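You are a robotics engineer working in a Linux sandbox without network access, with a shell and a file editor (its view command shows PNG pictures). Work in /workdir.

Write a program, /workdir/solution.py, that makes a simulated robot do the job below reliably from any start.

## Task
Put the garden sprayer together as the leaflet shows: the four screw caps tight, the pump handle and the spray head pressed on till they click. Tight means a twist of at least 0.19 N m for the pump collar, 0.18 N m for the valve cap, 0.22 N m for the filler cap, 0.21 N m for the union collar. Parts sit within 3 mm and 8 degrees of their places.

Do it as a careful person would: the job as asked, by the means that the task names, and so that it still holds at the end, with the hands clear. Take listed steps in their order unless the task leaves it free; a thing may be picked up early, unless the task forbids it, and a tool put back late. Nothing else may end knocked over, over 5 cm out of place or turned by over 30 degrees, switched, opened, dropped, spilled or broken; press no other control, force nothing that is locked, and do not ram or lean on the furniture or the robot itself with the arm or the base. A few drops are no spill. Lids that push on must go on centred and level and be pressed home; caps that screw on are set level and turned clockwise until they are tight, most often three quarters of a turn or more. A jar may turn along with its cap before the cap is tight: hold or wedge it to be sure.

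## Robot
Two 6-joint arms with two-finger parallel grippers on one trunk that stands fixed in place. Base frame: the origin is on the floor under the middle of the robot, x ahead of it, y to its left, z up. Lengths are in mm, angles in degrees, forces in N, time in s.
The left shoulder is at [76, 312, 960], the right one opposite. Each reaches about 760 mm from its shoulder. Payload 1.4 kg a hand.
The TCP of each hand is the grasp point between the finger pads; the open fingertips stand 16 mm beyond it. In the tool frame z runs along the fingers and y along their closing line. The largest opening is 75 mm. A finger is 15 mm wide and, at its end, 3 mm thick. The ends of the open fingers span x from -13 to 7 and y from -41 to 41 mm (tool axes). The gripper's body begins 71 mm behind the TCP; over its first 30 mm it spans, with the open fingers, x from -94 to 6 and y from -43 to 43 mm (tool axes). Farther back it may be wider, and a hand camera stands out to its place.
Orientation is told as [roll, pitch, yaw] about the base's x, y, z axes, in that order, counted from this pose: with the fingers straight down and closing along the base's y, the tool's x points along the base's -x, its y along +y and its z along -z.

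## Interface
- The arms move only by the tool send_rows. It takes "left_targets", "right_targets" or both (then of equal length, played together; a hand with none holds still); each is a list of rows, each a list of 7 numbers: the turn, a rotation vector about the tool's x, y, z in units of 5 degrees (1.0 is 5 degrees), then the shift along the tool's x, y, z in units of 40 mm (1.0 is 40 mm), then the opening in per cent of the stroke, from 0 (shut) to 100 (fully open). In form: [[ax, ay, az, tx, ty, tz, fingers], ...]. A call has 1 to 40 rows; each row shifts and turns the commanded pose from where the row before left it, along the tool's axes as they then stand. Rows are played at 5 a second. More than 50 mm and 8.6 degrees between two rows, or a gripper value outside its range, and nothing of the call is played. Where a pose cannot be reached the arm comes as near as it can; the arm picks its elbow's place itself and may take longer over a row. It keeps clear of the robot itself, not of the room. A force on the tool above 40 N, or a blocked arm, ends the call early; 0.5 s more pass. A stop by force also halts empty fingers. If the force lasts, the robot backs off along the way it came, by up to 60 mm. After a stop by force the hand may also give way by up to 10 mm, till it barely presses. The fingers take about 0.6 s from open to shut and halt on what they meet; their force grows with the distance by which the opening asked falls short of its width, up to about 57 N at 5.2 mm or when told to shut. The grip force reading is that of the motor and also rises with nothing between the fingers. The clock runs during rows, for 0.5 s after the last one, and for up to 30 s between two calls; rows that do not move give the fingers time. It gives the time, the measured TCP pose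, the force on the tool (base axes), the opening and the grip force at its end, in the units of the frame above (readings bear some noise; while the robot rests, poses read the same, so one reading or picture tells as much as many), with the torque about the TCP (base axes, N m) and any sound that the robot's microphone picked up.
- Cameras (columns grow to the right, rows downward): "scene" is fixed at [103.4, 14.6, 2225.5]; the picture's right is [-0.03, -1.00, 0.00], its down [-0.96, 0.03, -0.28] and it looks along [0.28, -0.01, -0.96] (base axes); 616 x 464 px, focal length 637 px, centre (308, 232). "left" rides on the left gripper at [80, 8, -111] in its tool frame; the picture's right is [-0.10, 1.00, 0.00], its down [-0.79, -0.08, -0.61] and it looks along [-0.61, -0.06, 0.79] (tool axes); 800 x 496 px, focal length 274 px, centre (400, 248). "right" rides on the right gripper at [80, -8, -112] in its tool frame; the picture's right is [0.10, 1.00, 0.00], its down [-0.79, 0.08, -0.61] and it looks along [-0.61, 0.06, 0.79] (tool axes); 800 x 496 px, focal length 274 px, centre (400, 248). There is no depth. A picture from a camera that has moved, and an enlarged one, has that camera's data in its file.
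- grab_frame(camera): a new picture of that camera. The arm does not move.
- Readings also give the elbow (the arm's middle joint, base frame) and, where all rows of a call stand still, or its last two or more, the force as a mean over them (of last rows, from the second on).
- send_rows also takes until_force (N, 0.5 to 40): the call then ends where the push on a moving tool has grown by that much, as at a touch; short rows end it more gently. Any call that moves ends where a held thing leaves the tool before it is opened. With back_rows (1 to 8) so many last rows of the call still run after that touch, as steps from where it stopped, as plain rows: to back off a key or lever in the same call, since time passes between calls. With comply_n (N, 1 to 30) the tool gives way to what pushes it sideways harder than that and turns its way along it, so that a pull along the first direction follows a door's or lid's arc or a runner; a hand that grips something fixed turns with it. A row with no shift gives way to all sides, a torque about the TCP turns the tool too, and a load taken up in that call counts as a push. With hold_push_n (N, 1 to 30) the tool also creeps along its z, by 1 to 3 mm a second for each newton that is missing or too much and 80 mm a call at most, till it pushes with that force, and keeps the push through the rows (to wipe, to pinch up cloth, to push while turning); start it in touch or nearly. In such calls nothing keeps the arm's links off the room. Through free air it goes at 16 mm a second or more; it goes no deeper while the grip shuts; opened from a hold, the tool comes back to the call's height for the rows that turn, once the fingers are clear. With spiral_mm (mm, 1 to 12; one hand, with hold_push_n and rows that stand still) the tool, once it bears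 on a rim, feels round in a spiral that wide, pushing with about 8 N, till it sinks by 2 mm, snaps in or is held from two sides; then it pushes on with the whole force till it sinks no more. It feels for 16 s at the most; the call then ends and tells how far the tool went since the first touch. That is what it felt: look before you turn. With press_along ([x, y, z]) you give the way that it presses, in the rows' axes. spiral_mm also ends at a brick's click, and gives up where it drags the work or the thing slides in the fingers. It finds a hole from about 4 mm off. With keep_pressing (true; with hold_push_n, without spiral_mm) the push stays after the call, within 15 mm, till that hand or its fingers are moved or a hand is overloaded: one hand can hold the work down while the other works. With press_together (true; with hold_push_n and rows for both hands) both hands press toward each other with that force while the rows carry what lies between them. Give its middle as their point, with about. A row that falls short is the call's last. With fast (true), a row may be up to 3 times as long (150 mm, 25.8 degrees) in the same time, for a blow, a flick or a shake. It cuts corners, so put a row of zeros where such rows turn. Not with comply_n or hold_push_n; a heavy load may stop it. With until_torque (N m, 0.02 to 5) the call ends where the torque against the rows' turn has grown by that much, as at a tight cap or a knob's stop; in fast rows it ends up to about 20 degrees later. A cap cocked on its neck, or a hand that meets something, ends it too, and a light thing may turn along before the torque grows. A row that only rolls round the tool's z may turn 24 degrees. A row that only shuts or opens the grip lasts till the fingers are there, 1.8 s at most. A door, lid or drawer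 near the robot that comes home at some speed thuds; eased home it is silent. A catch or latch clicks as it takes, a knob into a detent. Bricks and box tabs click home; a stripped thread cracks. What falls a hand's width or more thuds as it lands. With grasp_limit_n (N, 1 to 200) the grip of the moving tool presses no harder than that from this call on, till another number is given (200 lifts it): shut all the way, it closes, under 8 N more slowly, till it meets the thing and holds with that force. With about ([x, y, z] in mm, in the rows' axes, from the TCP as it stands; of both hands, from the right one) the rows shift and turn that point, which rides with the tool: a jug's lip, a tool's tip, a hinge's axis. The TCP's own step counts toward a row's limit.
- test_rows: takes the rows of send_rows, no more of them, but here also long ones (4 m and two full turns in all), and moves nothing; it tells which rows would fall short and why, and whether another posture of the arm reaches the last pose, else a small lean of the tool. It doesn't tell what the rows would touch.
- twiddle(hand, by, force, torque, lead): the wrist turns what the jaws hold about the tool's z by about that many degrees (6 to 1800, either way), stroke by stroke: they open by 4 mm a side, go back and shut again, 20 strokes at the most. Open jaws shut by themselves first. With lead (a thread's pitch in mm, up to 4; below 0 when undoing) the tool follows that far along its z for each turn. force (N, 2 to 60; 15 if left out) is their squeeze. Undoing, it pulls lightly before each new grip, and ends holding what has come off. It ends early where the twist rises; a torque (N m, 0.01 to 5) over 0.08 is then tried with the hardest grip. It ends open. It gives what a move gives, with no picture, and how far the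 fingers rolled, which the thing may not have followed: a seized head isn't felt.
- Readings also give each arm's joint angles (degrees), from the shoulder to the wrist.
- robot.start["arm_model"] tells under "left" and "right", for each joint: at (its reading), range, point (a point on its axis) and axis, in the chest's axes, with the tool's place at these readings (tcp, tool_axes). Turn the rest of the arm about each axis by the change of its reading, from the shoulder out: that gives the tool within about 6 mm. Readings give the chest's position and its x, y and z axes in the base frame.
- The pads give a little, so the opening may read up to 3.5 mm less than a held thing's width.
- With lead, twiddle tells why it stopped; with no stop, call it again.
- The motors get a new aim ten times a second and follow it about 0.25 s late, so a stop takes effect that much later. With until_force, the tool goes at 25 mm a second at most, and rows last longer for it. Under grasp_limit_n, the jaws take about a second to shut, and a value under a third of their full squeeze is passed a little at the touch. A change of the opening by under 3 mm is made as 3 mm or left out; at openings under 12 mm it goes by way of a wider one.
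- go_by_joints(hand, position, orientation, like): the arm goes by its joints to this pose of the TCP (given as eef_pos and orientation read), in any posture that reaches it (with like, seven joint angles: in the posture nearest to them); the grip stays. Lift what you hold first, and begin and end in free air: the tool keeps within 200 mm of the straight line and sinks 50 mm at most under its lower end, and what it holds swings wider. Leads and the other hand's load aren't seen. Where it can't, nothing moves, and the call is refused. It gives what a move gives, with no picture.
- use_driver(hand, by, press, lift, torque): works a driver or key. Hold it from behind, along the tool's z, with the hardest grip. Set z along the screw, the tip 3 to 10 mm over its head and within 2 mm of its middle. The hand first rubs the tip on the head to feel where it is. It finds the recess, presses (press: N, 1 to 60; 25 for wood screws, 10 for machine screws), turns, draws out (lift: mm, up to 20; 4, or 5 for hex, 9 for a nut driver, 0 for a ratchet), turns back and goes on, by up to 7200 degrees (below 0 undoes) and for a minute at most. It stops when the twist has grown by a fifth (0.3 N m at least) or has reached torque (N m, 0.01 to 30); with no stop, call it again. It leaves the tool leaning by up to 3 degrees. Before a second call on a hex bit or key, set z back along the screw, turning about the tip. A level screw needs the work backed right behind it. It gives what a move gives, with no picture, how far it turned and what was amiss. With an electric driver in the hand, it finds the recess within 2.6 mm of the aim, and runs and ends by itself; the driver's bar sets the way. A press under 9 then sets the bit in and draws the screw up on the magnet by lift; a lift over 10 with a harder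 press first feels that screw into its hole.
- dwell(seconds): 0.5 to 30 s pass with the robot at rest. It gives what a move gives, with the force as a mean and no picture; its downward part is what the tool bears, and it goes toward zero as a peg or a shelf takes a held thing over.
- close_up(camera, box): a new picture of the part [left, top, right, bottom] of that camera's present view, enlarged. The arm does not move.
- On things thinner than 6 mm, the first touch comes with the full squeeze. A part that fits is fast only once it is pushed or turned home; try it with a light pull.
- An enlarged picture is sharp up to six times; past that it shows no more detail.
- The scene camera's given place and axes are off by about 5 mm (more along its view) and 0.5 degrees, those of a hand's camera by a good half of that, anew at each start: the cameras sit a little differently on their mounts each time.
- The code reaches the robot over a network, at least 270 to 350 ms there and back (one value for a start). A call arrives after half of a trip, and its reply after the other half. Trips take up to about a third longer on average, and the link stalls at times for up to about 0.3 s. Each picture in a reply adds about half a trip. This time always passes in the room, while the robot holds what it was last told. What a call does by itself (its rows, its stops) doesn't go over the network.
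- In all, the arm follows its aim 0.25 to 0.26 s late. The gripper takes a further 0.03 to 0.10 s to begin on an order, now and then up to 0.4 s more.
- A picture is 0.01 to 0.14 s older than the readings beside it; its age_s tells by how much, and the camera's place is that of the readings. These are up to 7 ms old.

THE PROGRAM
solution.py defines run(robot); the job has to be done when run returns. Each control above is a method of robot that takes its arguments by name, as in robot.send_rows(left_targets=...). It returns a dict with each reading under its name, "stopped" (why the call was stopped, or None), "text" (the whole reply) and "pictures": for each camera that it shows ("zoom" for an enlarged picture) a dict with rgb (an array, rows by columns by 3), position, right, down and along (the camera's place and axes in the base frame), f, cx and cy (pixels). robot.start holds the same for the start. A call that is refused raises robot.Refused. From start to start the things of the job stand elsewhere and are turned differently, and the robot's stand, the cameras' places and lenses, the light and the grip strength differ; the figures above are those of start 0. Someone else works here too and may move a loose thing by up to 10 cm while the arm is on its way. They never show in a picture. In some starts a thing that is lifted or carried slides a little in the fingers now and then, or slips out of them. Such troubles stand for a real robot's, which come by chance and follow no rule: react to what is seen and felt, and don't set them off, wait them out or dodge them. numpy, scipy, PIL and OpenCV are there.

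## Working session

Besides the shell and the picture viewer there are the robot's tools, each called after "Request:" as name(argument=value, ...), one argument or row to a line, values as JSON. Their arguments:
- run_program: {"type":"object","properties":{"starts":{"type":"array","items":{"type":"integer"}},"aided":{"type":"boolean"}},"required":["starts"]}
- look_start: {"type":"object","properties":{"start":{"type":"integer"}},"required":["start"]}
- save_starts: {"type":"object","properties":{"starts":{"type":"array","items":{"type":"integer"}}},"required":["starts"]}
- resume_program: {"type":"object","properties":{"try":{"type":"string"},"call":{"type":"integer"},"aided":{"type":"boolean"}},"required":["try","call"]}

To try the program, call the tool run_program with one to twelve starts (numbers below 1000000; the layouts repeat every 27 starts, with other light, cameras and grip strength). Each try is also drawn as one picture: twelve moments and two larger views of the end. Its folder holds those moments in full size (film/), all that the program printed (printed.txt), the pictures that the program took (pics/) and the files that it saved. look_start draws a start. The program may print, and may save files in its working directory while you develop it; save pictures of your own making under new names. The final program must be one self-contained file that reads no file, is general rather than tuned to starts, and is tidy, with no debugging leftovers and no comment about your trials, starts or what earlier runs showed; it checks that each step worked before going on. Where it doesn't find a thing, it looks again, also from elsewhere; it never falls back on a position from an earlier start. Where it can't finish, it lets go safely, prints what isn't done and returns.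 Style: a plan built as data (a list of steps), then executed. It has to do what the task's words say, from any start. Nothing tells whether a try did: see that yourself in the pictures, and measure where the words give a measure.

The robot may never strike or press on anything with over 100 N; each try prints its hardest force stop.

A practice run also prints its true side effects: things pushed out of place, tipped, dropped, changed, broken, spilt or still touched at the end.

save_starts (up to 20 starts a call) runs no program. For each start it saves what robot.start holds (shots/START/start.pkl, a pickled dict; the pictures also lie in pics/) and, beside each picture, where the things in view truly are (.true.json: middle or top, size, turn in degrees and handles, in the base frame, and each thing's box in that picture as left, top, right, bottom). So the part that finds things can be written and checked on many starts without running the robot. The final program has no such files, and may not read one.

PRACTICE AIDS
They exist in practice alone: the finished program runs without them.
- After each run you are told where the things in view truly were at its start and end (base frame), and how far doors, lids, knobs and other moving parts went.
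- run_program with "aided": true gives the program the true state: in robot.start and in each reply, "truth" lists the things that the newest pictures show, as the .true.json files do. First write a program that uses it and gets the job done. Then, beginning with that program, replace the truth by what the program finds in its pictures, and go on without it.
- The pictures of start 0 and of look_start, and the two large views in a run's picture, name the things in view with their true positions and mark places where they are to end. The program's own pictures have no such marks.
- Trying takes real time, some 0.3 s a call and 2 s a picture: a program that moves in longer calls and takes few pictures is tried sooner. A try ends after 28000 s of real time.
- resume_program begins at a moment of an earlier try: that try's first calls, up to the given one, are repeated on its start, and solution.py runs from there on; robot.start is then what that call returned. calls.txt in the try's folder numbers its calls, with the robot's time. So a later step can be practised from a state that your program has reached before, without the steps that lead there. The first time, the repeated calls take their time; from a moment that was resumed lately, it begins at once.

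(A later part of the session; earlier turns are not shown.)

```bash
cd /workdir; cat src/m_plan.py src/l_steps.py
```

```text
from l_steps import *

# --------------------------------------------------------------------------------------
# The plan, in the leaflet's order
# --------------------------------------------------------------------------------------

PLAN = [
    Insert("sieve", "filler", 818.8, [(853.0, None)]),
    Insert("seal", "pump", 852.0, [(855.0, None)]),
    Insert("pin", "valve", 840.2, [(855.0, None)], release=843.0),
    Insert("dip tube", "union", 769.3, [(855.0, None)]),
    Insert("spring", "valve", 846.2, [(888.2, "pin")], release=857.0),
    Insert("barrel", "pump", 780.3, [(864.0, "seal"), (852.0, None)]),
    Insert("riser", "union", 858.4, [(868.4, "dip tube")]),
    Insert("rod", "pump", 784.3, [(873.0, "barrel")]),
    Insert("bush", "pump", 865.1, [(924.3, "rod"), (873.0, "barrel")]),
    Insert("filler cap", "filler", 851.2, [(861.8, "sieve")]),
    Screw("filler cap", "filler", 842.4),
    Insert("valve cap", "valve", 853.0, [(866.2, "pin")], above=888.2),
    Screw("valve cap", "valve", 844.3),
    Insert("union collar", "union", 852.9, [(892.3, "riser"), (868.4, "riser")], above=920.7),
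    Screw("union collar", "union", 843.8),
    Insert("pump collar", "pump", 852.9, [(885.3, "rod"), (873.2, "barrel")], above=924.3),
    Screw("pump collar", "pump", 844.0),
    Insert("head", "union", 903.0, [(920.7, "riser")], yaw=-90.0),
    Press("head", "union", 900.7, yaw=-90.0),
    Insert("handle", "pump", 909.0, [(924.3, "rod")]),
    Press("handle", "pump", 906.8),
]
TRIES, KNOCKS = 9, 3


def left_to_do(hands):
    return [step for step in PLAN if not step.done(hands.cell.parts[step.part])]


def clear_hands(hands):
    for arm in hands.cell.arms:
        for _ in range(3):
            try:
                hands.free_hand(arm)
                break
            except Trouble as trouble:
                print(trouble)


def carry_out(hands):
    """Does the first step that isn't done, again and again, till none is left or one keeps failing."""
    tries = dict.fromkeys(PLAN, 0)
    while left_to_do(hands):
        step = left_to_do(hands)[0]
        tries[step] += 1
        if tries[step] > TRIES or hands.cell.knocks > KNOCKS:
            return
        S["hook"](hands, step)  #D
        try:
            step.do(hands, hands.cell.parts[step.part])
        except Trouble as trouble:
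            print(f"{step}: {trouble}")
            log("TROUBLE", step, ":", trouble)  #D
            clear_hands(hands)


def run(robot):
    try:
        hands = Hands(robot)
        for step in PLAN:
            if isinstance(step, Insert):
                part = hands.cell.parts[step.part]
                part.home, part.clear_height = pose(on_neck(step.neck, step.seat)), step.above
        hands.prepare()
    except Trouble as trouble:
        print(f"Nothing is done: {trouble}")
        return
    carry_out(hands)
    for arm in hands.cell.arms:
        try:
            hands.cell.park(arm)
        except Trouble as trouble:
            print(trouble)
    left = left_to_do(hands)
    print("Not done: " + "; ".join(map(str, left)) if left else "The sprayer is put together.")
from k_skill import *

# --------------------------------------------------------------------------------------
# The kinds of step. Heights are those of a part's foot above the floor.
# --------------------------------------------------------------------------------------


class Insert:
    """Sets a part into or onto a neck, down to its seat.

    On the way it passes gates: heights at which it must be in line with a guide (a fitted part)
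    or else with the neck. It is let go at its seat, or at the height of release if there is one.
    """

    def __init__(self, part, neck, seat, gates, release=None, above=None, yaw=0.0):
        self.part, self.neck, self.seat, self.gates, self.yaw = part, neck, seat, gates, yaw
        self.release, self.above = release or seat, above or gates[0][0]

    def __str__(self):
        return f"fit the {self.part}"

    def done(self, part):
        return part.state == "fitted"

    def seated(self, part):
        off = part.pose[:3, 3] - on_neck(self.neck, self.seat)
        slack = 2.5 if part.name == "spring" or part.clicked or off[2] < -1.5 else 1.0
        return (np.hypot(*off[:2]) < 2.2 * slack and -13 < off[2] < 1.4 * slack
                and angle_between(part.axis, UP) < 3.5 * slack)

    def do(self, hands, part):
        hands.find(part)
        if part.amiss or not self.seated(part):
            part.amiss = False
            self.bring(hands, part)
        if part.state == "loose" and self.seated(part):
            part.home = pose(on_neck(self.neck, self.seat)) @ spun(yaw_of(part.pose))[0]
            sunk = self.seat - part.pose[2, 3]
            part.pose = shifted(part.home, -UP * sunk * (sunk > 1.5))
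            part.state, part.known = "fitted", True

    def bring(self, hands, part):
        cell, planner, rise = hands.cell, hands.planner, self.above - self.release + 12
        starts = planner.starts(part)
        goals = [Site(cell, part, pose(on_neck(self.neck, self.release)) @ spun(self.yaw + turn)[0], rise + 5, abs(turn) / 300)
                 for turn in ([0] if part.round else sorted(range(-150, 181, 30), key=abs))]
        plan = planner.best(part, [(start, goal) for goal in goals for start in starts])
        if plan is None:
            plan = planner.staging(part, starts, goals)
            if plan is None:
                part.lose()
                raise Trouble(f"the {part.name} can't be grasped")
            hands.pick(part, *plan[:2])
            return hands.lay_down(plan[2])
        grasp, pick, put = plan
        arm = put.arm
        hands.pick(part, grasp, pick)
        cell.travel(arm, shifted(put.tool, UP * rise))
        cell.orient(arm)
        tools = [shifted(put.tool, shift) for shift in (UP * (rise - 9), UP * rise, 0 * UP, put.back)]
        hands.post_watcher(arm, tools, part, tools[0] @ arm.in_hand, self.gates[-1][0])
        spot = self.lower(hands, arm)
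        arm.slide(arm.upright_at(spot, self.lowest(cell, arm, spot)), 4.0, touching=True)
        arm.way_out = put
        hands.withdraw(arm)
        part.pose, part.state = shifted(part.pose, UP * (self.seat - part.pose[2, 3])), "loose"
        hands.measure(part)

    def spot(self, cell, guide):
        """What the part is to be centred on: the top of a guide, or else the neck."""
        if guide is None:
            return on_neck(self.neck, 0)
        return apply(cell.parts[guide].pose, UP * cell.parts[guide].height) * [1, 1, 0]

    def lowest(self, cell, arm, spot):
        """The height at which to let the part go, as it sits in the hand."""
        for height in self.release + np.array([-0.3, 1, 2.5, 4]):
            postures, slack = arm.postures(arm.upright_at(spot, height)[None])
            if slack[0] > 1 and cell.clearance(arm, postures, without=[arm.load], alone=True)[0] > -0.5:
                return height
        raise Trouble(f"the {self.part} sits badly in the hand")

    def lower(self, hands, arm):
        """Takes the held part down through its gates."""
        cell, part = hands.cell, arm.load
        hands.sight(arm, cell.parts.get(self.gates[0][1]), 1.5)
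        for _ in range(4):
            self.lowest(cell, arm, on_neck(self.neck, 0))
            self.line_up(hands, arm)
            if all(self.pass_gate(hands, arm, *gate) for gate in self.gates):
                return self.spot(cell, self.gates[-1][1])
            arm.slide(shifted(arm.tool, UP * (self.above + 6 - part.pose[2, 3])), 5.0)
        raise Trouble(f"the {self.part} doesn't go in")

    def line_up(self, hands, arm):
        cell, guide = hands.cell, self.gates[0][1]
        for _ in range(4):
            arm.hover(self.spot(cell, guide), self.above + 3)
            hands.sight(arm, cell.parts.get(guide))
            miss = np.linalg.norm((arm.load.pose[:3, 3] - self.spot(cell, guide))[:2])
            if miss < 0.9 and angle_between(arm.load.axis, UP) < 1.3:
                return

    def pass_gate(self, hands, arm, height, guide):
        part, spot = arm.load, self.spot(hands.cell, guide)
        if part.pose[2, 3] > height + 12:
            arm.hover(spot, height + 3)
        depth = max(height - 5, self.seat - 1)
        tool = arm.upright_at(spot, depth)
        arm.slide(tool, 2.5, touching=True)
        for radius in (2.0, 3.2, None):
            hands.sight(arm)
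            lean = angle_between(part.axis, UP)
            if part.pose[2, 3] < height - 0.4 * (height - depth) and lean < 3:
                return True
            log(" blocked at", height)  #D
            if radius is None or lean > 4:
                return False
            arm.wiggle(tool, radius)


class Fasten:
    """A step that makes a part fast which has been set on its neck."""

    def __init__(self, part, neck, home):
        self.part, self.neck, self.home = part, neck, home

    def done(self, part):
        return part.state == "fitted" and part.fast

    def attend(self, hands, part, stop, turn):
        """Brings the arms to where one can take the part and turn it, and the other can watch."""
        cell, arm = hands.cell, stop.arm
        tools = [turned(stop.tool, np.radians(angle) * UP, on_neck(self.neck, 0))
                 for angle in np.linspace(0, turn, 2 + int(abs(turn) / 20))] + [shifted(stop.tool, stop.back)]
        cell.park(cell.other(arm))
        cell.travel(arm, tools[-1], opening=stop.opening)
        hands.post_watcher(arm, tools, part, part.pose, part.pose[2, 3] - 4)


class Screw(Fasten):
    """Turns a cap clockwise, stroke by stroke, till it is tight at its home height."""

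    PITCH, STOPPING_TORQUE, SLIPPING_TORQUE, FRICTION = 3.0, 0.25, 0.55, 0.55

    def __str__(self):
        return f"screw the {self.part} tight"

    def do(self, hands, part):
        part.pose = pose(on_neck(self.neck, part.pose[2, 3]))
        plan = hands.planner.best(part, [[Site(hands.cell, part, shifted(part.pose, UP * (self.home - part.pose[2, 3])), 12)]],
                                  most_lean=61, stroking=True)
        if plan is None:
            raise Trouble(f"there is no room to turn the {self.part}")
        grasp, stop = plan
        stop = stop._replace(tool=shifted(stop.tool, UP * (part.pose[2, 3] - self.home)))
        log("screw", part.name, stop.arm.side, grasp.label, stop.sweep, stop.arm.posture(stop.tool))  #D
        self.attend(hands, part, stop, -stop.sweep)
        hands.reach(part, stop)
        part.known = False
        self.tighten(hands, part, stop._replace(tool=shifted(stop.tool, -UP * stop.tool[2, 3] + UP * grasp.first[2, 3])))
        hands.withdraw(stop.arm)
        part.pose = part.home = pose(on_neck(self.neck, self.home))
        part.fast = part.known = True

    def tighten(self, hands, part, stop):
        """The stop's tool is that for a cap with its foot on the floor."""
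        squeeze = self.SLIPPING_TORQUE / (2 * self.FRICTION * part.radius / 1000)
        start, total, jams, twists_ = part.home[2, 3], 0.0, 0, [0.1]
        for count in range(60):
            press = 0.5 if part.pose[2, 3] < start - 1.0 else 2.0 + total / 400
            turn, twist = self.stroke(hands, part, stop, squeeze, 0, stop.sweep, press)
            hard = twist - np.median(twists_) > 0.25
            total, jams, twists_ = total + turn, (jams + 1) * hard, twists_ + [twist] * (not hard)
            above = self.follow(hands, part, -turn, hard or count % 3 == 0) - self.home
            if hard and above < 0.9 or jams > 1 and above < 2.5:
                return
            if above < 0.4:
                squeeze *= 1.1
            if jams > 2:
                self.turn_back(hands, part, stop, 1.3 * squeeze, start)
                raise Trouble(f"the {self.part} binds on its thread")
            if total > 700 and part.pose[2, 3] > start - 0.7:
                part.state, part.amiss = "loose", True
                break
        raise Trouble(f"the {self.part} doesn't take its thread")

    def follow(self, hands, part, turn, look):
        """The cap's height after an anticlockwise turn: by the thread's pitch, or by a look at it."""
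        height = np.clip(part.pose[2, 3] + self.PITCH * turn / 360, self.home, part.home[2, 3] + 1)
        part.pose = pose(on_neck(self.neck, height))
        if look:
            fit = hands.watch(part, [(part, twists(part.centre, [0.5, 0.5, 1.2], [0.7, 0.7, 0]))])
            log("  cap", fit.support(part), part.pose[:3, 3] - on_neck(self.neck, 0), angle_between(part.axis, UP))  #D
            if fit.support(part)[0] < 0.3:
                hands.measure(part)
            part.pose = pose(on_neck(self.neck, part.pose[2, 3] if fit.shows(part) else height))
        return part.pose[2, 3]

    def turn_back(self, hands, part, stop, squeeze, start):
        """Unscrews the cap to where its thread begins, and leaves it there."""
        for _ in range(2 + int(360 * (start - part.pose[2, 3]) / self.PITCH / stop.sweep)):
            self.stroke(hands, part, stop, squeeze, stop.sweep, 0, 0.0)
            self.follow(hands, part, stop.sweep, True)

    def stroke(self, hands, part, stop, squeeze, first, last, press):
        """Turns the cap with one grip, and a little on if the torque rises. Tells the turn and the torque."""
        arm, spot = stop.arm, on_neck(self.neck, 0)
        start = shifted(stop.tool, UP * part.pose[2, 3])
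        pressed = shifted(start, -UP * press)
        if first:
            arm.play(arm.swing_round(start, spot, 0, first) + [None])
        hands.close(arm, part, 2 * part.radius, squeeze)
        limit = dict(until_torque=self.STOPPING_TORQUE) if last > first else {}
        halted = arm.play(arm.swing_round(pressed, spot, first, last, self.PITCH), touching=True, **limit)
        turn, twist = -np.degrees(twist_between(start, arm.tool)[5]), min(arm.twist(spot), 0.2)
        log(" stroke", turn, bool(halted), arm.twist(spot), arm.force)  #D
        if halted and turn < stop.sweep - 14:
            arm.play(arm.swing_round(pressed, spot, turn, turn + 14, self.PITCH) + [None], touching=True)
            turn, twist = -np.degrees(twist_between(start, arm.tool)[5]), arm.twist(spot)
            log("   more", turn, twist, arm.force)  #D
        back = arm.swing_round(start, spot, turn, 0)
        arm.play([None] * 2 + back + [None], [stop.opening] * (len(back) + 3))
        return turn, twist


class Press(Fasten):
    """Turns a part to its heading, if it has one, and presses it on till it clicks."""

    def __init__(self, part, neck, home, yaw=None):
        super().__init__(part, neck, home)
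        self.yaw = yaw

    def __str__(self):
        return f"press the {self.part} on"

    def turn_left(self, part):
        return 0.0 if self.yaw is None else wrap(self.yaw - yaw_of(part.pose))

    def plan(self, hands, part):
        """A grasp and a stop, and how far the part can be turned with them."""
        wanted, spot = self.turn_left(part), on_neck(self.neck, 0)
        for turn in (wanted, wanted / 2, wanted / 3, wanted / 5):
            sites = [Site(hands.cell, part, turned(part.pose, np.radians(angle) * UP, spot), 5)
                     for angle in np.linspace(0, turn, 1 + int(np.ceil(abs(turn) / 25)))]
            plan = hands.planner.best(part, [sites], most_lean=43)
            if plan:
                return plan[0], plan[1], plan[-1], turn
        raise Trouble(f"there is no room to press the {self.part}")

    def do(self, hands, part):
        part.pose = pose(on_neck(self.neck, part.pose[2, 3])) @ spun(yaw_of(part.pose))[0]
        grasp, stop, last, turn = self.plan(hands, part)
        arm, spot = stop.arm, on_neck(self.neck, 0)
        log("press", part.name, arm.side, grasp.label, turn, arm.posture(stop.tool))  #D
        self.attend(hands, part, stop, turn)
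        hands.take(part, grasp, stop, squeeze=200)
        for _ in range(3):
            arm.play(arm.swing_round(arm.tool, spot, 0, -turn) + [None], touching=True)
            arm.way_out = last
            hands.sight(arm)
            turn = self.turn_left(part)
            if not 2 < abs(turn) < 15:
                break
        if abs(turn) < 5 and not part.clicked:
            part.clicked = self.push(arm)
        hands.withdraw(arm)
        part.state = "loose"
        hands.measure(part)
        part.state, part.known = "fitted", True
        part.fast = part.clicked and part.pose[2, 3] < self.home + 1.2 and abs(self.turn_left(part)) < 5.5
        part.clicked &= part.pose[2, 3] < self.home + 1.2

    def push(self, arm):
        """Pushes straight down, steering against the joints' give. Tells whether it clicked."""
        start, steer, rest = arm.tool, np.zeros(6), arm.force[2]
        for depth in np.arange(2, 44, 2.0):
            aim = pose(start[:3, 3] - UP * depth + steer[:3], rot(steer[3:]) @ start[:3, :3])
            halted = arm.play([arm.posture(aim), None], touching=True)
            drift = twist_between(arm.tool, start)
            steer += 0.6 * drift * [1, 1, 0, 1, 1, 1]
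            clicked = "snap" in arm.heard or "click" in arm.heard
            log("  push", depth, drift * [1, 1, 1, 57, 57, 57], arm.force, clicked)  #D
            if clicked or halted or arm.force[2] - rest > 35:
                break
        arm.slide(pose(start[:3, 3] - UP * drift[2], start[:3, :3]), 4.0, touching=True)
        return clicked
```

```bash
cd /workdir; cat src/k_skill.py src/j_grasp.py
```

```text
from j_grasp import *
from hooks import S  #D

# --------------------------------------------------------------------------------------
# Taking, carrying and watching parts
# --------------------------------------------------------------------------------------


def on_neck(neck, height):
    return np.array([*NECKS[neck], height])


def yaw_of(place):
    return float(np.degrees(np.arctan2(place[1, 0], place[0, 0])))


class Hands:
    def __init__(self, robot):
        self.cell = Cell(robot)
        self.finder = Finder(self.cell)
        self.planner = Planner(self.cell, self.finder.ground)

    def prepare(self):
        cell, views = self.cell, []
        for arm in cell.arms:
            cell.park(arm)
        for arm in cell.arms:
            views += cell.calibrate(arm)
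            cell.park(arm)
        self.finder.search(self.finder.lost(), views)

    def find(self, part):
        if part.state == "lost":
            self.finder.search([part])
        if part.state == "lost":
            raise Trouble(f"the {part.name} isn't found")

    # ---- holding

    def reach(self, part, stop):
        """Brings the open fingers round a part, looking at it before and after. Tells the tool's pose."""
        cell, arm = self.cell, stop.arm
        hold, expected = inv(part.pose) @ stop.tool, part.pose
        cell.travel(arm, shifted(stop.tool, stop.back), opening=stop.opening)
        cell.orient(arm)
        heading = 0.0 if part.round and abs(part.axis[2]) > 0.99 else 0.7
        for spread in (3.0, 1.0):
            before = part.pose
            ways = (part.play() if part.state == "fitted" and part.round else
                    twists(part.centre, [spread, spread, 0.7], [0.3, 0.3, heading * spread]))
            fit = cell.observe([(arm, part.centre, 2.6 * part.size + 25)], [(part, ways)])
            log("  look", part.name, fit.support(part), part.pose[:3, 3] - before[:3, 3], gap(before, part.pose)[1], "nudge", gap(arm.nudge @ arm.tool, arm.tool))  #D
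            if not fit.shows(part) or np.linalg.norm(part.centre - apply(expected, part.middle)) > 7:
                part.pose = before
                if spread > 1 and not part.trusted:
                    part.lose()
                    raise Trouble(f"the {part.name} isn't where it was")
            if spread > 1:
                arm.way_out = stop
                arm.approach(part.pose @ hold, 10 * unit(stop.back), within=1.2, tries=2)
        if gap(arm.tool, part.pose @ hold)[0] > 1.4:
            arm.approach(part.pose @ hold, 10 * unit(stop.back), within=1.2, tries=3)
        log("  at grasp", twist_between(part.pose @ hold, arm.tool) * [1, 1, 1, 57, 57, 57])  #D
        part.trusted = False
        return part.pose @ hold

    def close(self, arm, part, width, squeeze):
        """Shuts the fingers on a part. The soft seal gives way to about half its width."""
        least, most = (0.3 * width, width) if part.soft else (width - 4.5, width + 1.5)
        arm.grip(0, grasp_limit_n=12 if part.soft else squeeze)
        log("  gripped", arm.opening, "of", width)  #D
        if not max(least, 1.5) < arm.opening < most:
            part.lose()
            raise Trouble(f"the fingers don't hold the {part.name}")

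    def take(self, part, grasp, stop, squeeze=30):
        arm = stop.arm
        self.reach(part, stop)
        self.close(arm, part, grasp.width, squeeze)
        arm.take(part, grasp)

    def pick(self, part, grasp, stop):
        arm, part.pose = stop.arm, stop.site.place
        log(part.name, arm.side, grasp.label, stop.cost, stop.site.rise, arm.posture(stop.tool))  #D
        self.cell.park(self.cell.other(arm))
        self.take(part, grasp, stop)
        arm.way_out = None
        if arm.slide(shifted(arm.tool, UP * stop.site.rise), 6.0):
            arm.way_out = stop
            self.withdraw(arm)
            part.lose()
            raise Trouble(f"the {part.name} doesn't come free")

    def withdraw(self, arm):
        """Opens the fingers and takes them away from the place where they are."""
        stop, arm.way_out = arm.way_out, None
        if arm.load:
            arm.unload()
        arm.grip(stop.opening)
        arm.slide(shifted(arm.tool, stop.back), 7.0)

    def slips(self, arm, scale):
        """The ways in which a held part may have moved in the fingers."""
        pads = apply(arm.tool, [0, 0, 8])
        return twists(pads, np.array([1.5, 0.4, 1.5]) * scale, np.array([1.2, 3, 1.2]) * scale, arm.tool)

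    def lay_down(self, stop):
        """Puts the held part on the board; it is then looked for anew."""
        cell, arm, part = self.cell, stop.arm, stop.arm.load
        cell.travel(arm, shifted(stop.tool, UP * stop.site.rise))
        cell.orient(arm)
        before = arm.in_hand
        if not cell.observe([(arm, part.centre, 2.6 * part.size + 25)], [(part, self.slips(arm, 1.5))]).shows(part):
            arm.hold(arm.tool @ before)
        balls = hand_balls(arm.opening)
        lowest = min(apply(stop.tool @ arm.in_hand, part.skin)[:, 2].min(),
                     np.min(apply(stop.tool, balls[:, :3])[:, 2] - balls[:, 3]) - 1)
        arm.approach(shifted(stop.tool, UP * (BOARD + 0.3 - lowest)), 9 * UP, within=1.5, tries=2)
        arm.way_out = stop
        self.withdraw(arm)

    def free_hand(self, arm):
        """After a step has gone wrong, leaves the hand empty and in free air."""
        if arm.way_out:
            self.withdraw(arm)
        elif arm.load:
            part, foot = arm.load, arm.load.pose[:3, 3]
            if part.near_home():
                arm.slide(shifted(arm.tool, UP * max(part.clear_height + 10 - foot[2], 0)), 5.0)
            sites = self.planner.rests(part) + self.planner.rests(part, [np.eye(3)])
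            stop = next(filter(None, (cheapest(site.stops(arm, arm.grasp)) for site in sites)), None)
            if stop is None:
                raise Trouble(f"there is no place for the {part.name}")
            self.lay_down(stop)

    # ---- watching

    def post_watcher(self, arm, tools, part, place, height):
        """Takes the other arm to where it sees a part from the side, and its neck at a height.

        The working arm is to go through the tool poses; at the first, the part is at the place.
        """
        cell, watcher = self.cell, self.cell.other(arm)
        postures = arm.postures(np.array(tools))[0]
        busy = arm.balls(postures, STROKE).reshape(-1, 4)
        across = unit(np.cross(UP, place[:3, 3] - (tools[0] @ arm.mount)[:3, 3]))

        def cost(sight, distance, postures):
            return 1.2 * (1 - np.abs(sight @ across)) + np.abs(sight[:, 2] + 0.4) + distance / 600

        hiding = cell.things(part) + arm.blinds(postures[0], arm.opening)
        ring = (part.radius + 3) * spun(YAWS[::3])[:, :3, 0] + [*place[:2, 3], height + 4]
        sights = np.vstack([apply(place, part.outposts[:24]), ring])
        cell.travel(watcher, cell.viewpoint(watcher, sights.mean(0), cost, keep_off=(busy, hiding), sights=sights))
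        cell.orient(watcher)

    def watch(self, part, sought):
        """Looks with both cameras at a part on or over its neck."""
        low, high = part.home[:3, 3] * [1, 1, 0] + 835 * UP, apply(part.pose, UP * part.height)
        field = max(105.0, np.linalg.norm(high - low) + 30)
        return self.cell.observe([(arm, (low + high) / 2, field) for arm in self.cell.arms], sought)

    def sight(self, arm, guide=None, scale=0.5):
        """Finds the held part, and the guide that it is to go onto."""
        part = arm.load
        for scale in (scale, 2.0, 4.0):
            before, sought = arm.in_hand, [(part, self.slips(arm, scale))]
            if guide:
                guide.pose = guide.home
                sought.append((guide, 1.3 * guide.play()))
            fit = self.watch(part, sought)
            log("  sight", fit.support(part), guide and fit.support(guide), "off", part.pose[:3, 3] - part.home[:3, 3] * [1, 1, 0], "guide", guide and (apply(guide.pose, UP * guide.height) - guide.home[:3, 3])[:2], "lean", np.degrees(swing(part.axis, UP))[:2], "F", arm.force, "hand", apply(arm.in_hand, [0, 0, 0]))  #D
            if fit.shows(part):
                if guide and fit.support(guide)[0] < 0.3 and fit.support(guide)[1] > 30:
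                    guide.lose()
                    raise Trouble(f"the {guide.name} isn't in its place")
                return
            arm.hold(arm.tool @ before)
        raise Trouble(f"the {part.name} isn't seen in the hand")

    def measure(self, part):
        """Finds a part that has been let go on its neck."""
        expected = part.pose
        for scale in (1.0, 2.5):
            part.pose = expected
            ways = twists(part.centre, np.array([1, 1, 2.5]) * scale, np.array([2, 2, 0 if part.round else 3]) * scale)
            fit = self.watch(part, [(part, ways)])
            log("  measure", part.name, fit.support(part), part.pose[:3, 3] - part.home[:3, 3] * [1, 1, 0], angle_between(part.axis, UP), yaw_of(part.pose))  #D
            if fit.shows(part):
                return
        part.pose = expected
        part.lose()
        raise Trouble(f"the {part.name} isn't seen on its neck")
from i_find import *
from functools import cached_property, lru_cache

# --------------------------------------------------------------------------------------
# Choosing grasps
# --------------------------------------------------------------------------------------

# The cylinders by which a part may be held: radius, lower and upper end.
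GRIPS = {
    "sieve": [(17.1, 34.3, 43), (13.1, 2, 34)], "seal": [(20.3, 0, 12)], "pin": [(3, 6, 47)],
    "dip tube": [(11, 86.8, 99), (5, 20, 84)], "spring": [(6.2, 0, 19.7)],
    "barrel": [(22.9, 84.2, 92.8), (16.2, 2.2, 84)], "riser": [(5.5, 14, 61)], "rod": [(4.9, 95, 139), (4.9, 12, 95)],
    "bush": [(18.9, 8.3, 17)], "filler cap": [(21.95, 0, 22.7)], "valve cap": [(15.9, 0, 25)],
    "union collar": [(16.45, 0, 31.4)], "pump collar": [(28.85, 0, 41.8)], "handle": [(21.95, 19.1, 26.1)],
    "head": [(13, 0, 39)],
}
NOZZLE_GRIP = (6.05, 15, 50)
TILTS = (-90, -75, -60, -45, -30, -15, 0, 10, 20, 28, 35, 42, 50, 60, 70, 80, 90)
YAWS = np.arange(0, 360, 10.0)


def spun(degrees):
    """Turns about z, as an array of poses."""
    poses = np.tile(np.eye(4), (np.size(degrees), 1, 1))
    poses[:, :3, :3] = rot(np.outer(np.radians(degrees), UP))
    return poses


def pose_shifts(shifts):
    """What must be added to poses to shift them."""
    added = np.zeros(np.shape(shifts)[:-1] + (4, 4))
    added[..., :3, 3] = shifts
    return added


def placed_balls(balls, tools):
    """The centres of balls that ride on each of the tools."""
    return balls[:, :3] @ np.swapaxes(tools[:, :3, :3], 1, 2) + tools[:, None, :3, 3]


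class Grasp:
    """Poses of the tool on a part that differ only by their turn round the cylinder that is held."""

    def __init__(self, part, zone, cylinder, tilt, height, depth):
        radius, low, high = cylinder
        axes = tool_axes(0, tilt)
        self.part, self.zone, self.first = part, zone, pose(UP * height - depth * axes[:, 2], axes)
        self.width, self.point = 2 * radius, apply(zone, UP * height)
        self.lean = angle_between(self.zone[:3, :3] @ axes[:, 2], -UP) if zone[2, 2] > 0.9 else 180.0
        line = np.arange(low, high, 0.5) - height
        x, z = line * axes[2, 0], depth + line * axes[2, 2]
        pad = (z < 15) & (z > -12) & (x < 7) & (x > np.minimum(z - 21, -6))
        self.touch = 0.5 * pad.sum()
        self.cost = 6 / max(min(self.touch, 16), 0.1) + abs(tilt - 28) / 100 + (depth - 8) / 20
        self.label = (zone[2, 2].round(), radius, tilt, round(height, 1), depth, self.touch)  #D

    @cached_property
    def tools(self):
        return self.zone @ spun(YAWS) @ self.first

    @cached_property
    def fits(self):
        """For each turn, whether the shut hand meets nothing else of the part."""
        balls = hand_balls(self.width)
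        centres = placed_balls(balls, self.tools[:1] if self.part.round else self.tools)
        rooms = self.part.distance(apply(self.part.pose, centres.reshape(-1, 3)), np.tile(balls[:, 3], len(centres)))
        return np.resize((rooms.reshape(len(centres), -1) - balls[:, 3]).min(1) > -0.5, len(YAWS))


@lru_cache(maxsize=None)
def grasps_of(part):
    zones = [(np.eye(4), cylinder) for cylinder in GRIPS[part.name]] + [(NOZZLE_PLACE, NOZZLE_GRIP)] * (not part.round)
    if not part.reversible:
        zones += [(zone @ pose(UP * (low + high), np.diag([1.0, -1, -1])), (radius, low, high))
                  for zone, (radius, low, high) in zones]
    grasps = []
    for zone, (radius, low, high) in zones:
        heights = high + np.array([5, 3.5, 2, 0, -2, -4, -7, -11, -16, -24, -32])
        grasps += [Grasp(part, zone, (radius, low, high), tilt, height, depth) for tilt in TILTS
                   for height in heights[heights > low + 2]
                   for depth in ((8, 11, 13.5, 16) if abs(tilt) >= 45 and radius < 14 else (8,))]
    return sorted((grasp for grasp in grasps if grasp.touch >= 4.5), key=lambda grasp: grasp.cost)


# How an arm takes a part or leaves it: the way back leads to free air, and the hand has room to
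# turn clockwise by the sweep.
Stop = namedtuple("Stop", "cost arm site tool opening back sweep")


def cheapest(stops):
    return min(filter(None, stops), key=lambda stop: stop.cost, default=None)


class Site:
    """A pose in which a part rests, and from which it can be lifted straight up by the rise."""

    def __init__(self, cell, part, place, rise, cost=0.0):
        self.cell, self.part, self.place, self.rise, self.cost, self.known = cell, part, place, rise, cost, {}

    def stops(self, arm, grasp):
        """The Stop, or None, for each turn of a grasp."""
        if (arm, grasp) not in self.known:
            before, self.part.pose = self.part.pose, self.place
            self.known[arm, grasp] = self.find_stops(arm, grasp)
            self.part.pose = before
        return self.known[arm, grasp]

    def room(self, arm, tools, shift, opening, without=()):
        postures, slack = arm.postures(tools + pose_shifts(shift))
        return np.where(slack > 3, self.cell.clearance(arm, postures, opening, None, without, True, 14.0), -1)

    def dimness(self, arm, tools, point):
        """How far other things come into the hand camera's line of sight to a point, from 0 to 1."""
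        eyes = (tools @ arm.mount)[:, None, :3, 3]
        line = (eyes + np.linspace(0.2, 0.8, 8)[:, None] * (point - eyes)).reshape(-1, 3)
        rooms = np.min([thing.distance(line, 10.0) for thing in self.cell.things(self.part)], axis=0)
        return np.clip(1 - rooms.reshape(len(tools), -1).min(1) / 10, 0, 1)

    def find_stops(self, arm, grasp):
        tools, stops, balls = self.place @ grasp.tools, [None] * len(YAWS), hand_balls(grasp.width)
        centres = placed_balls(balls, tools)
        floor = np.where((centres[..., 0] > BOARD_X[0]) & (np.abs(centres[..., 1]) < BOARD_Y[1]), BOARD, TABLE)
        left = (tools[:, 2, 2] < 0.3) & ((centres[..., 2] - balls[:, 3] - floor).min(1) > 1)
        if not left.any():
            return stops
        postures, slack = arm.postures(tools)
        slack = np.minimum(slack, arm.postures(shifted(tools, UP * self.rise))[1])
        left &= slack > 7
        rooms, own = np.zeros(len(tools)), [self.part]
        if left.any():
            rooms[left] = self.room(arm, tools[left], np.zeros(3), grasp.width, own)
        if not (rooms > 1).any():
            return stops
        rooms, dimness = rooms * grasp.fits, self.dimness(arm, tools, apply(self.place, grasp.point))
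        for play in (6.0, 3.5):
            opening, near = min(grasp.width + 2 * play, STROKE), rooms * [stop is None for stop in stops]
            for share, without in ((0, ()), (0.4, own), (1, own)):
                left = near > 1
                if left.any():
                    near[left] = np.minimum(near[left], self.room(arm, tools[left], UP * self.rise * share, opening, without))
            for lift in (0.6, 0.0, 10.0):
                backs, least = 45 * unit(lift * UP - tools[:, :3, 2]), near * [stop is None for stop in stops]
                for share in (0.12, 0.3, 0.5, 0.75, 1):
                    left, far = least > 1, np.zeros(len(tools))
                    if left.any():
                        far[left] = self.room(arm, tools[left], backs[left] * share, opening)
                    least = np.minimum(least, far)
                for i in np.nonzero((least > 1) & (far > 3))[0]:
                    cost = (0.8 / min(least[i], 4) + 3 / min(slack[i], 25) + 1 / min(far[i], 12) + 0.6 / play
                            + max(75 - postures[i, 2], 0) / 70 + abs(postures[i, 4]) / 300 + abs(postures[i, 5]) / 600)
                    stops[i] = Stop(cost + 0.6 * dimness[i] + self.cost, arm, self, tools[i], opening, backs[i], 0.0)
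        return stops


def strokes(stops):
    """Stops from which the hand can go on clockwise through the stops of the next turns."""
    for first, stop in enumerate(stops):
        run = []
        while len(run) < 13 and stops[first - len(run)]:
            run.append(stops[first - len(run)])
            if len(run) > 3:
                cost = np.mean([s.cost for s in run]) / 2 + max(s.cost for s in run) / 2 + 4 / (len(run) - 1)
                yield stop._replace(cost=cost, opening=min(s.opening for s in run), sweep=YAWS[len(run) - 1])


class Planner:
    """Its plans are a grasp and a stop at each of some sites."""

    LEAST_COST = 0.55

    def __init__(self, cell, ground):
        self.cell, self.ground = cell, ground

    def best(self, part, routes, most_lean=180.0, stroking=False):
        """The best plan that leads through the sites of one of the routes, or None.

        The most lean is that of the tool from the part's axis.
        """
        best = np.inf, None
        for grasp in grasps_of(part):
            for arm, sites in ((arm, sites) for sites in routes for arm in self.cell.arms):
                if (grasp.cost + sum(self.LEAST_COST + site.cost for site in sites) > best[0]
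                        or grasp.lean > most_lean or not all(any(s.stops(arm, grasp)) for s in sites)):
                    continue
                stops = [site.stops(arm, grasp) for site in sites]
                stops = [strokes(stops[0])] if stroking else stops
                for choice in [list(map(cheapest, stops))] if part.round else zip(*stops):
                    cost = grasp.cost + sum(stop.cost for stop in choice) if all(choice) else np.inf
                    if cost < best[0]:
                        best = cost, (grasp, *choice)
        return best[1]

    def starts(self, part):
        """The sites that stand for a loose part's pose."""
        for rise in (28, 45, 60, 80, 105):
            skin = apply(part.pose, part.skin) + UP * (rise - 10)
            if all(thing.distance(skin, 3.0).min() > 2 for thing in self.cell.things(part)):
                break
        places = [part.pose] + [part.reversed(part.pose)] * part.reversible
        return [Site(self.cell, part, place, rise) for place in places]

    def rests(self, part, turns=None):
        """Sites at which a part can be laid down, upright or on its side, at the board's most open spots."""
        points = self.ground.points[::7]
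        x, y, z = points.T
        points = points[(z == BOARD) & (x > BOARD_X[0] + 50) & (x < -40) & (np.abs(y) < BOARD_Y[1] - 50)]
        rooms = np.min([thing.distance(points + 9 * UP, 90.0) for thing in self.cell.things(part)
                        if thing.name not in ("board", "table")], axis=0)
        spots = [points[np.argmax(rooms * (side * points[:, 1] > 60))] for side in (1, -1)]
        sites = []
        for rest in turns or [turn for turn in part.rests if -0.2 < turn[2, 2] < 0.5 or turn[2, 2] > 0.99]:
            headings = YAWS[:1] if part.round and abs(rest[2, 2]) > 0.99 else YAWS[::3]
            sites += [Site(self.cell, part, part.laid(turn[:3, :3] @ rest, spot), 28)
                      for spot in spots for turn in spun(headings)]
        return [site for site in sites if all(
            thing.distance(apply(site.place, part.outposts) + 4 * UP, 3.0).min() > 2 for thing in self.cell.things(part))]

    def staging(self, part, starts, goals):
        """A plan that lays a part down so that it can be taken to a goal or, failing that, otherwise."""
        stray = []
        for rest in self.rests(part):
            plan = self.best(part, [(start, rest) for start in starts])
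            if plan and self.best(part, [(goal, rest) for goal in goals]):
                return plan
            stray += [plan] * bool(plan)
        return stray[self.cell.random.integers(len(stray))] if stray else None
```

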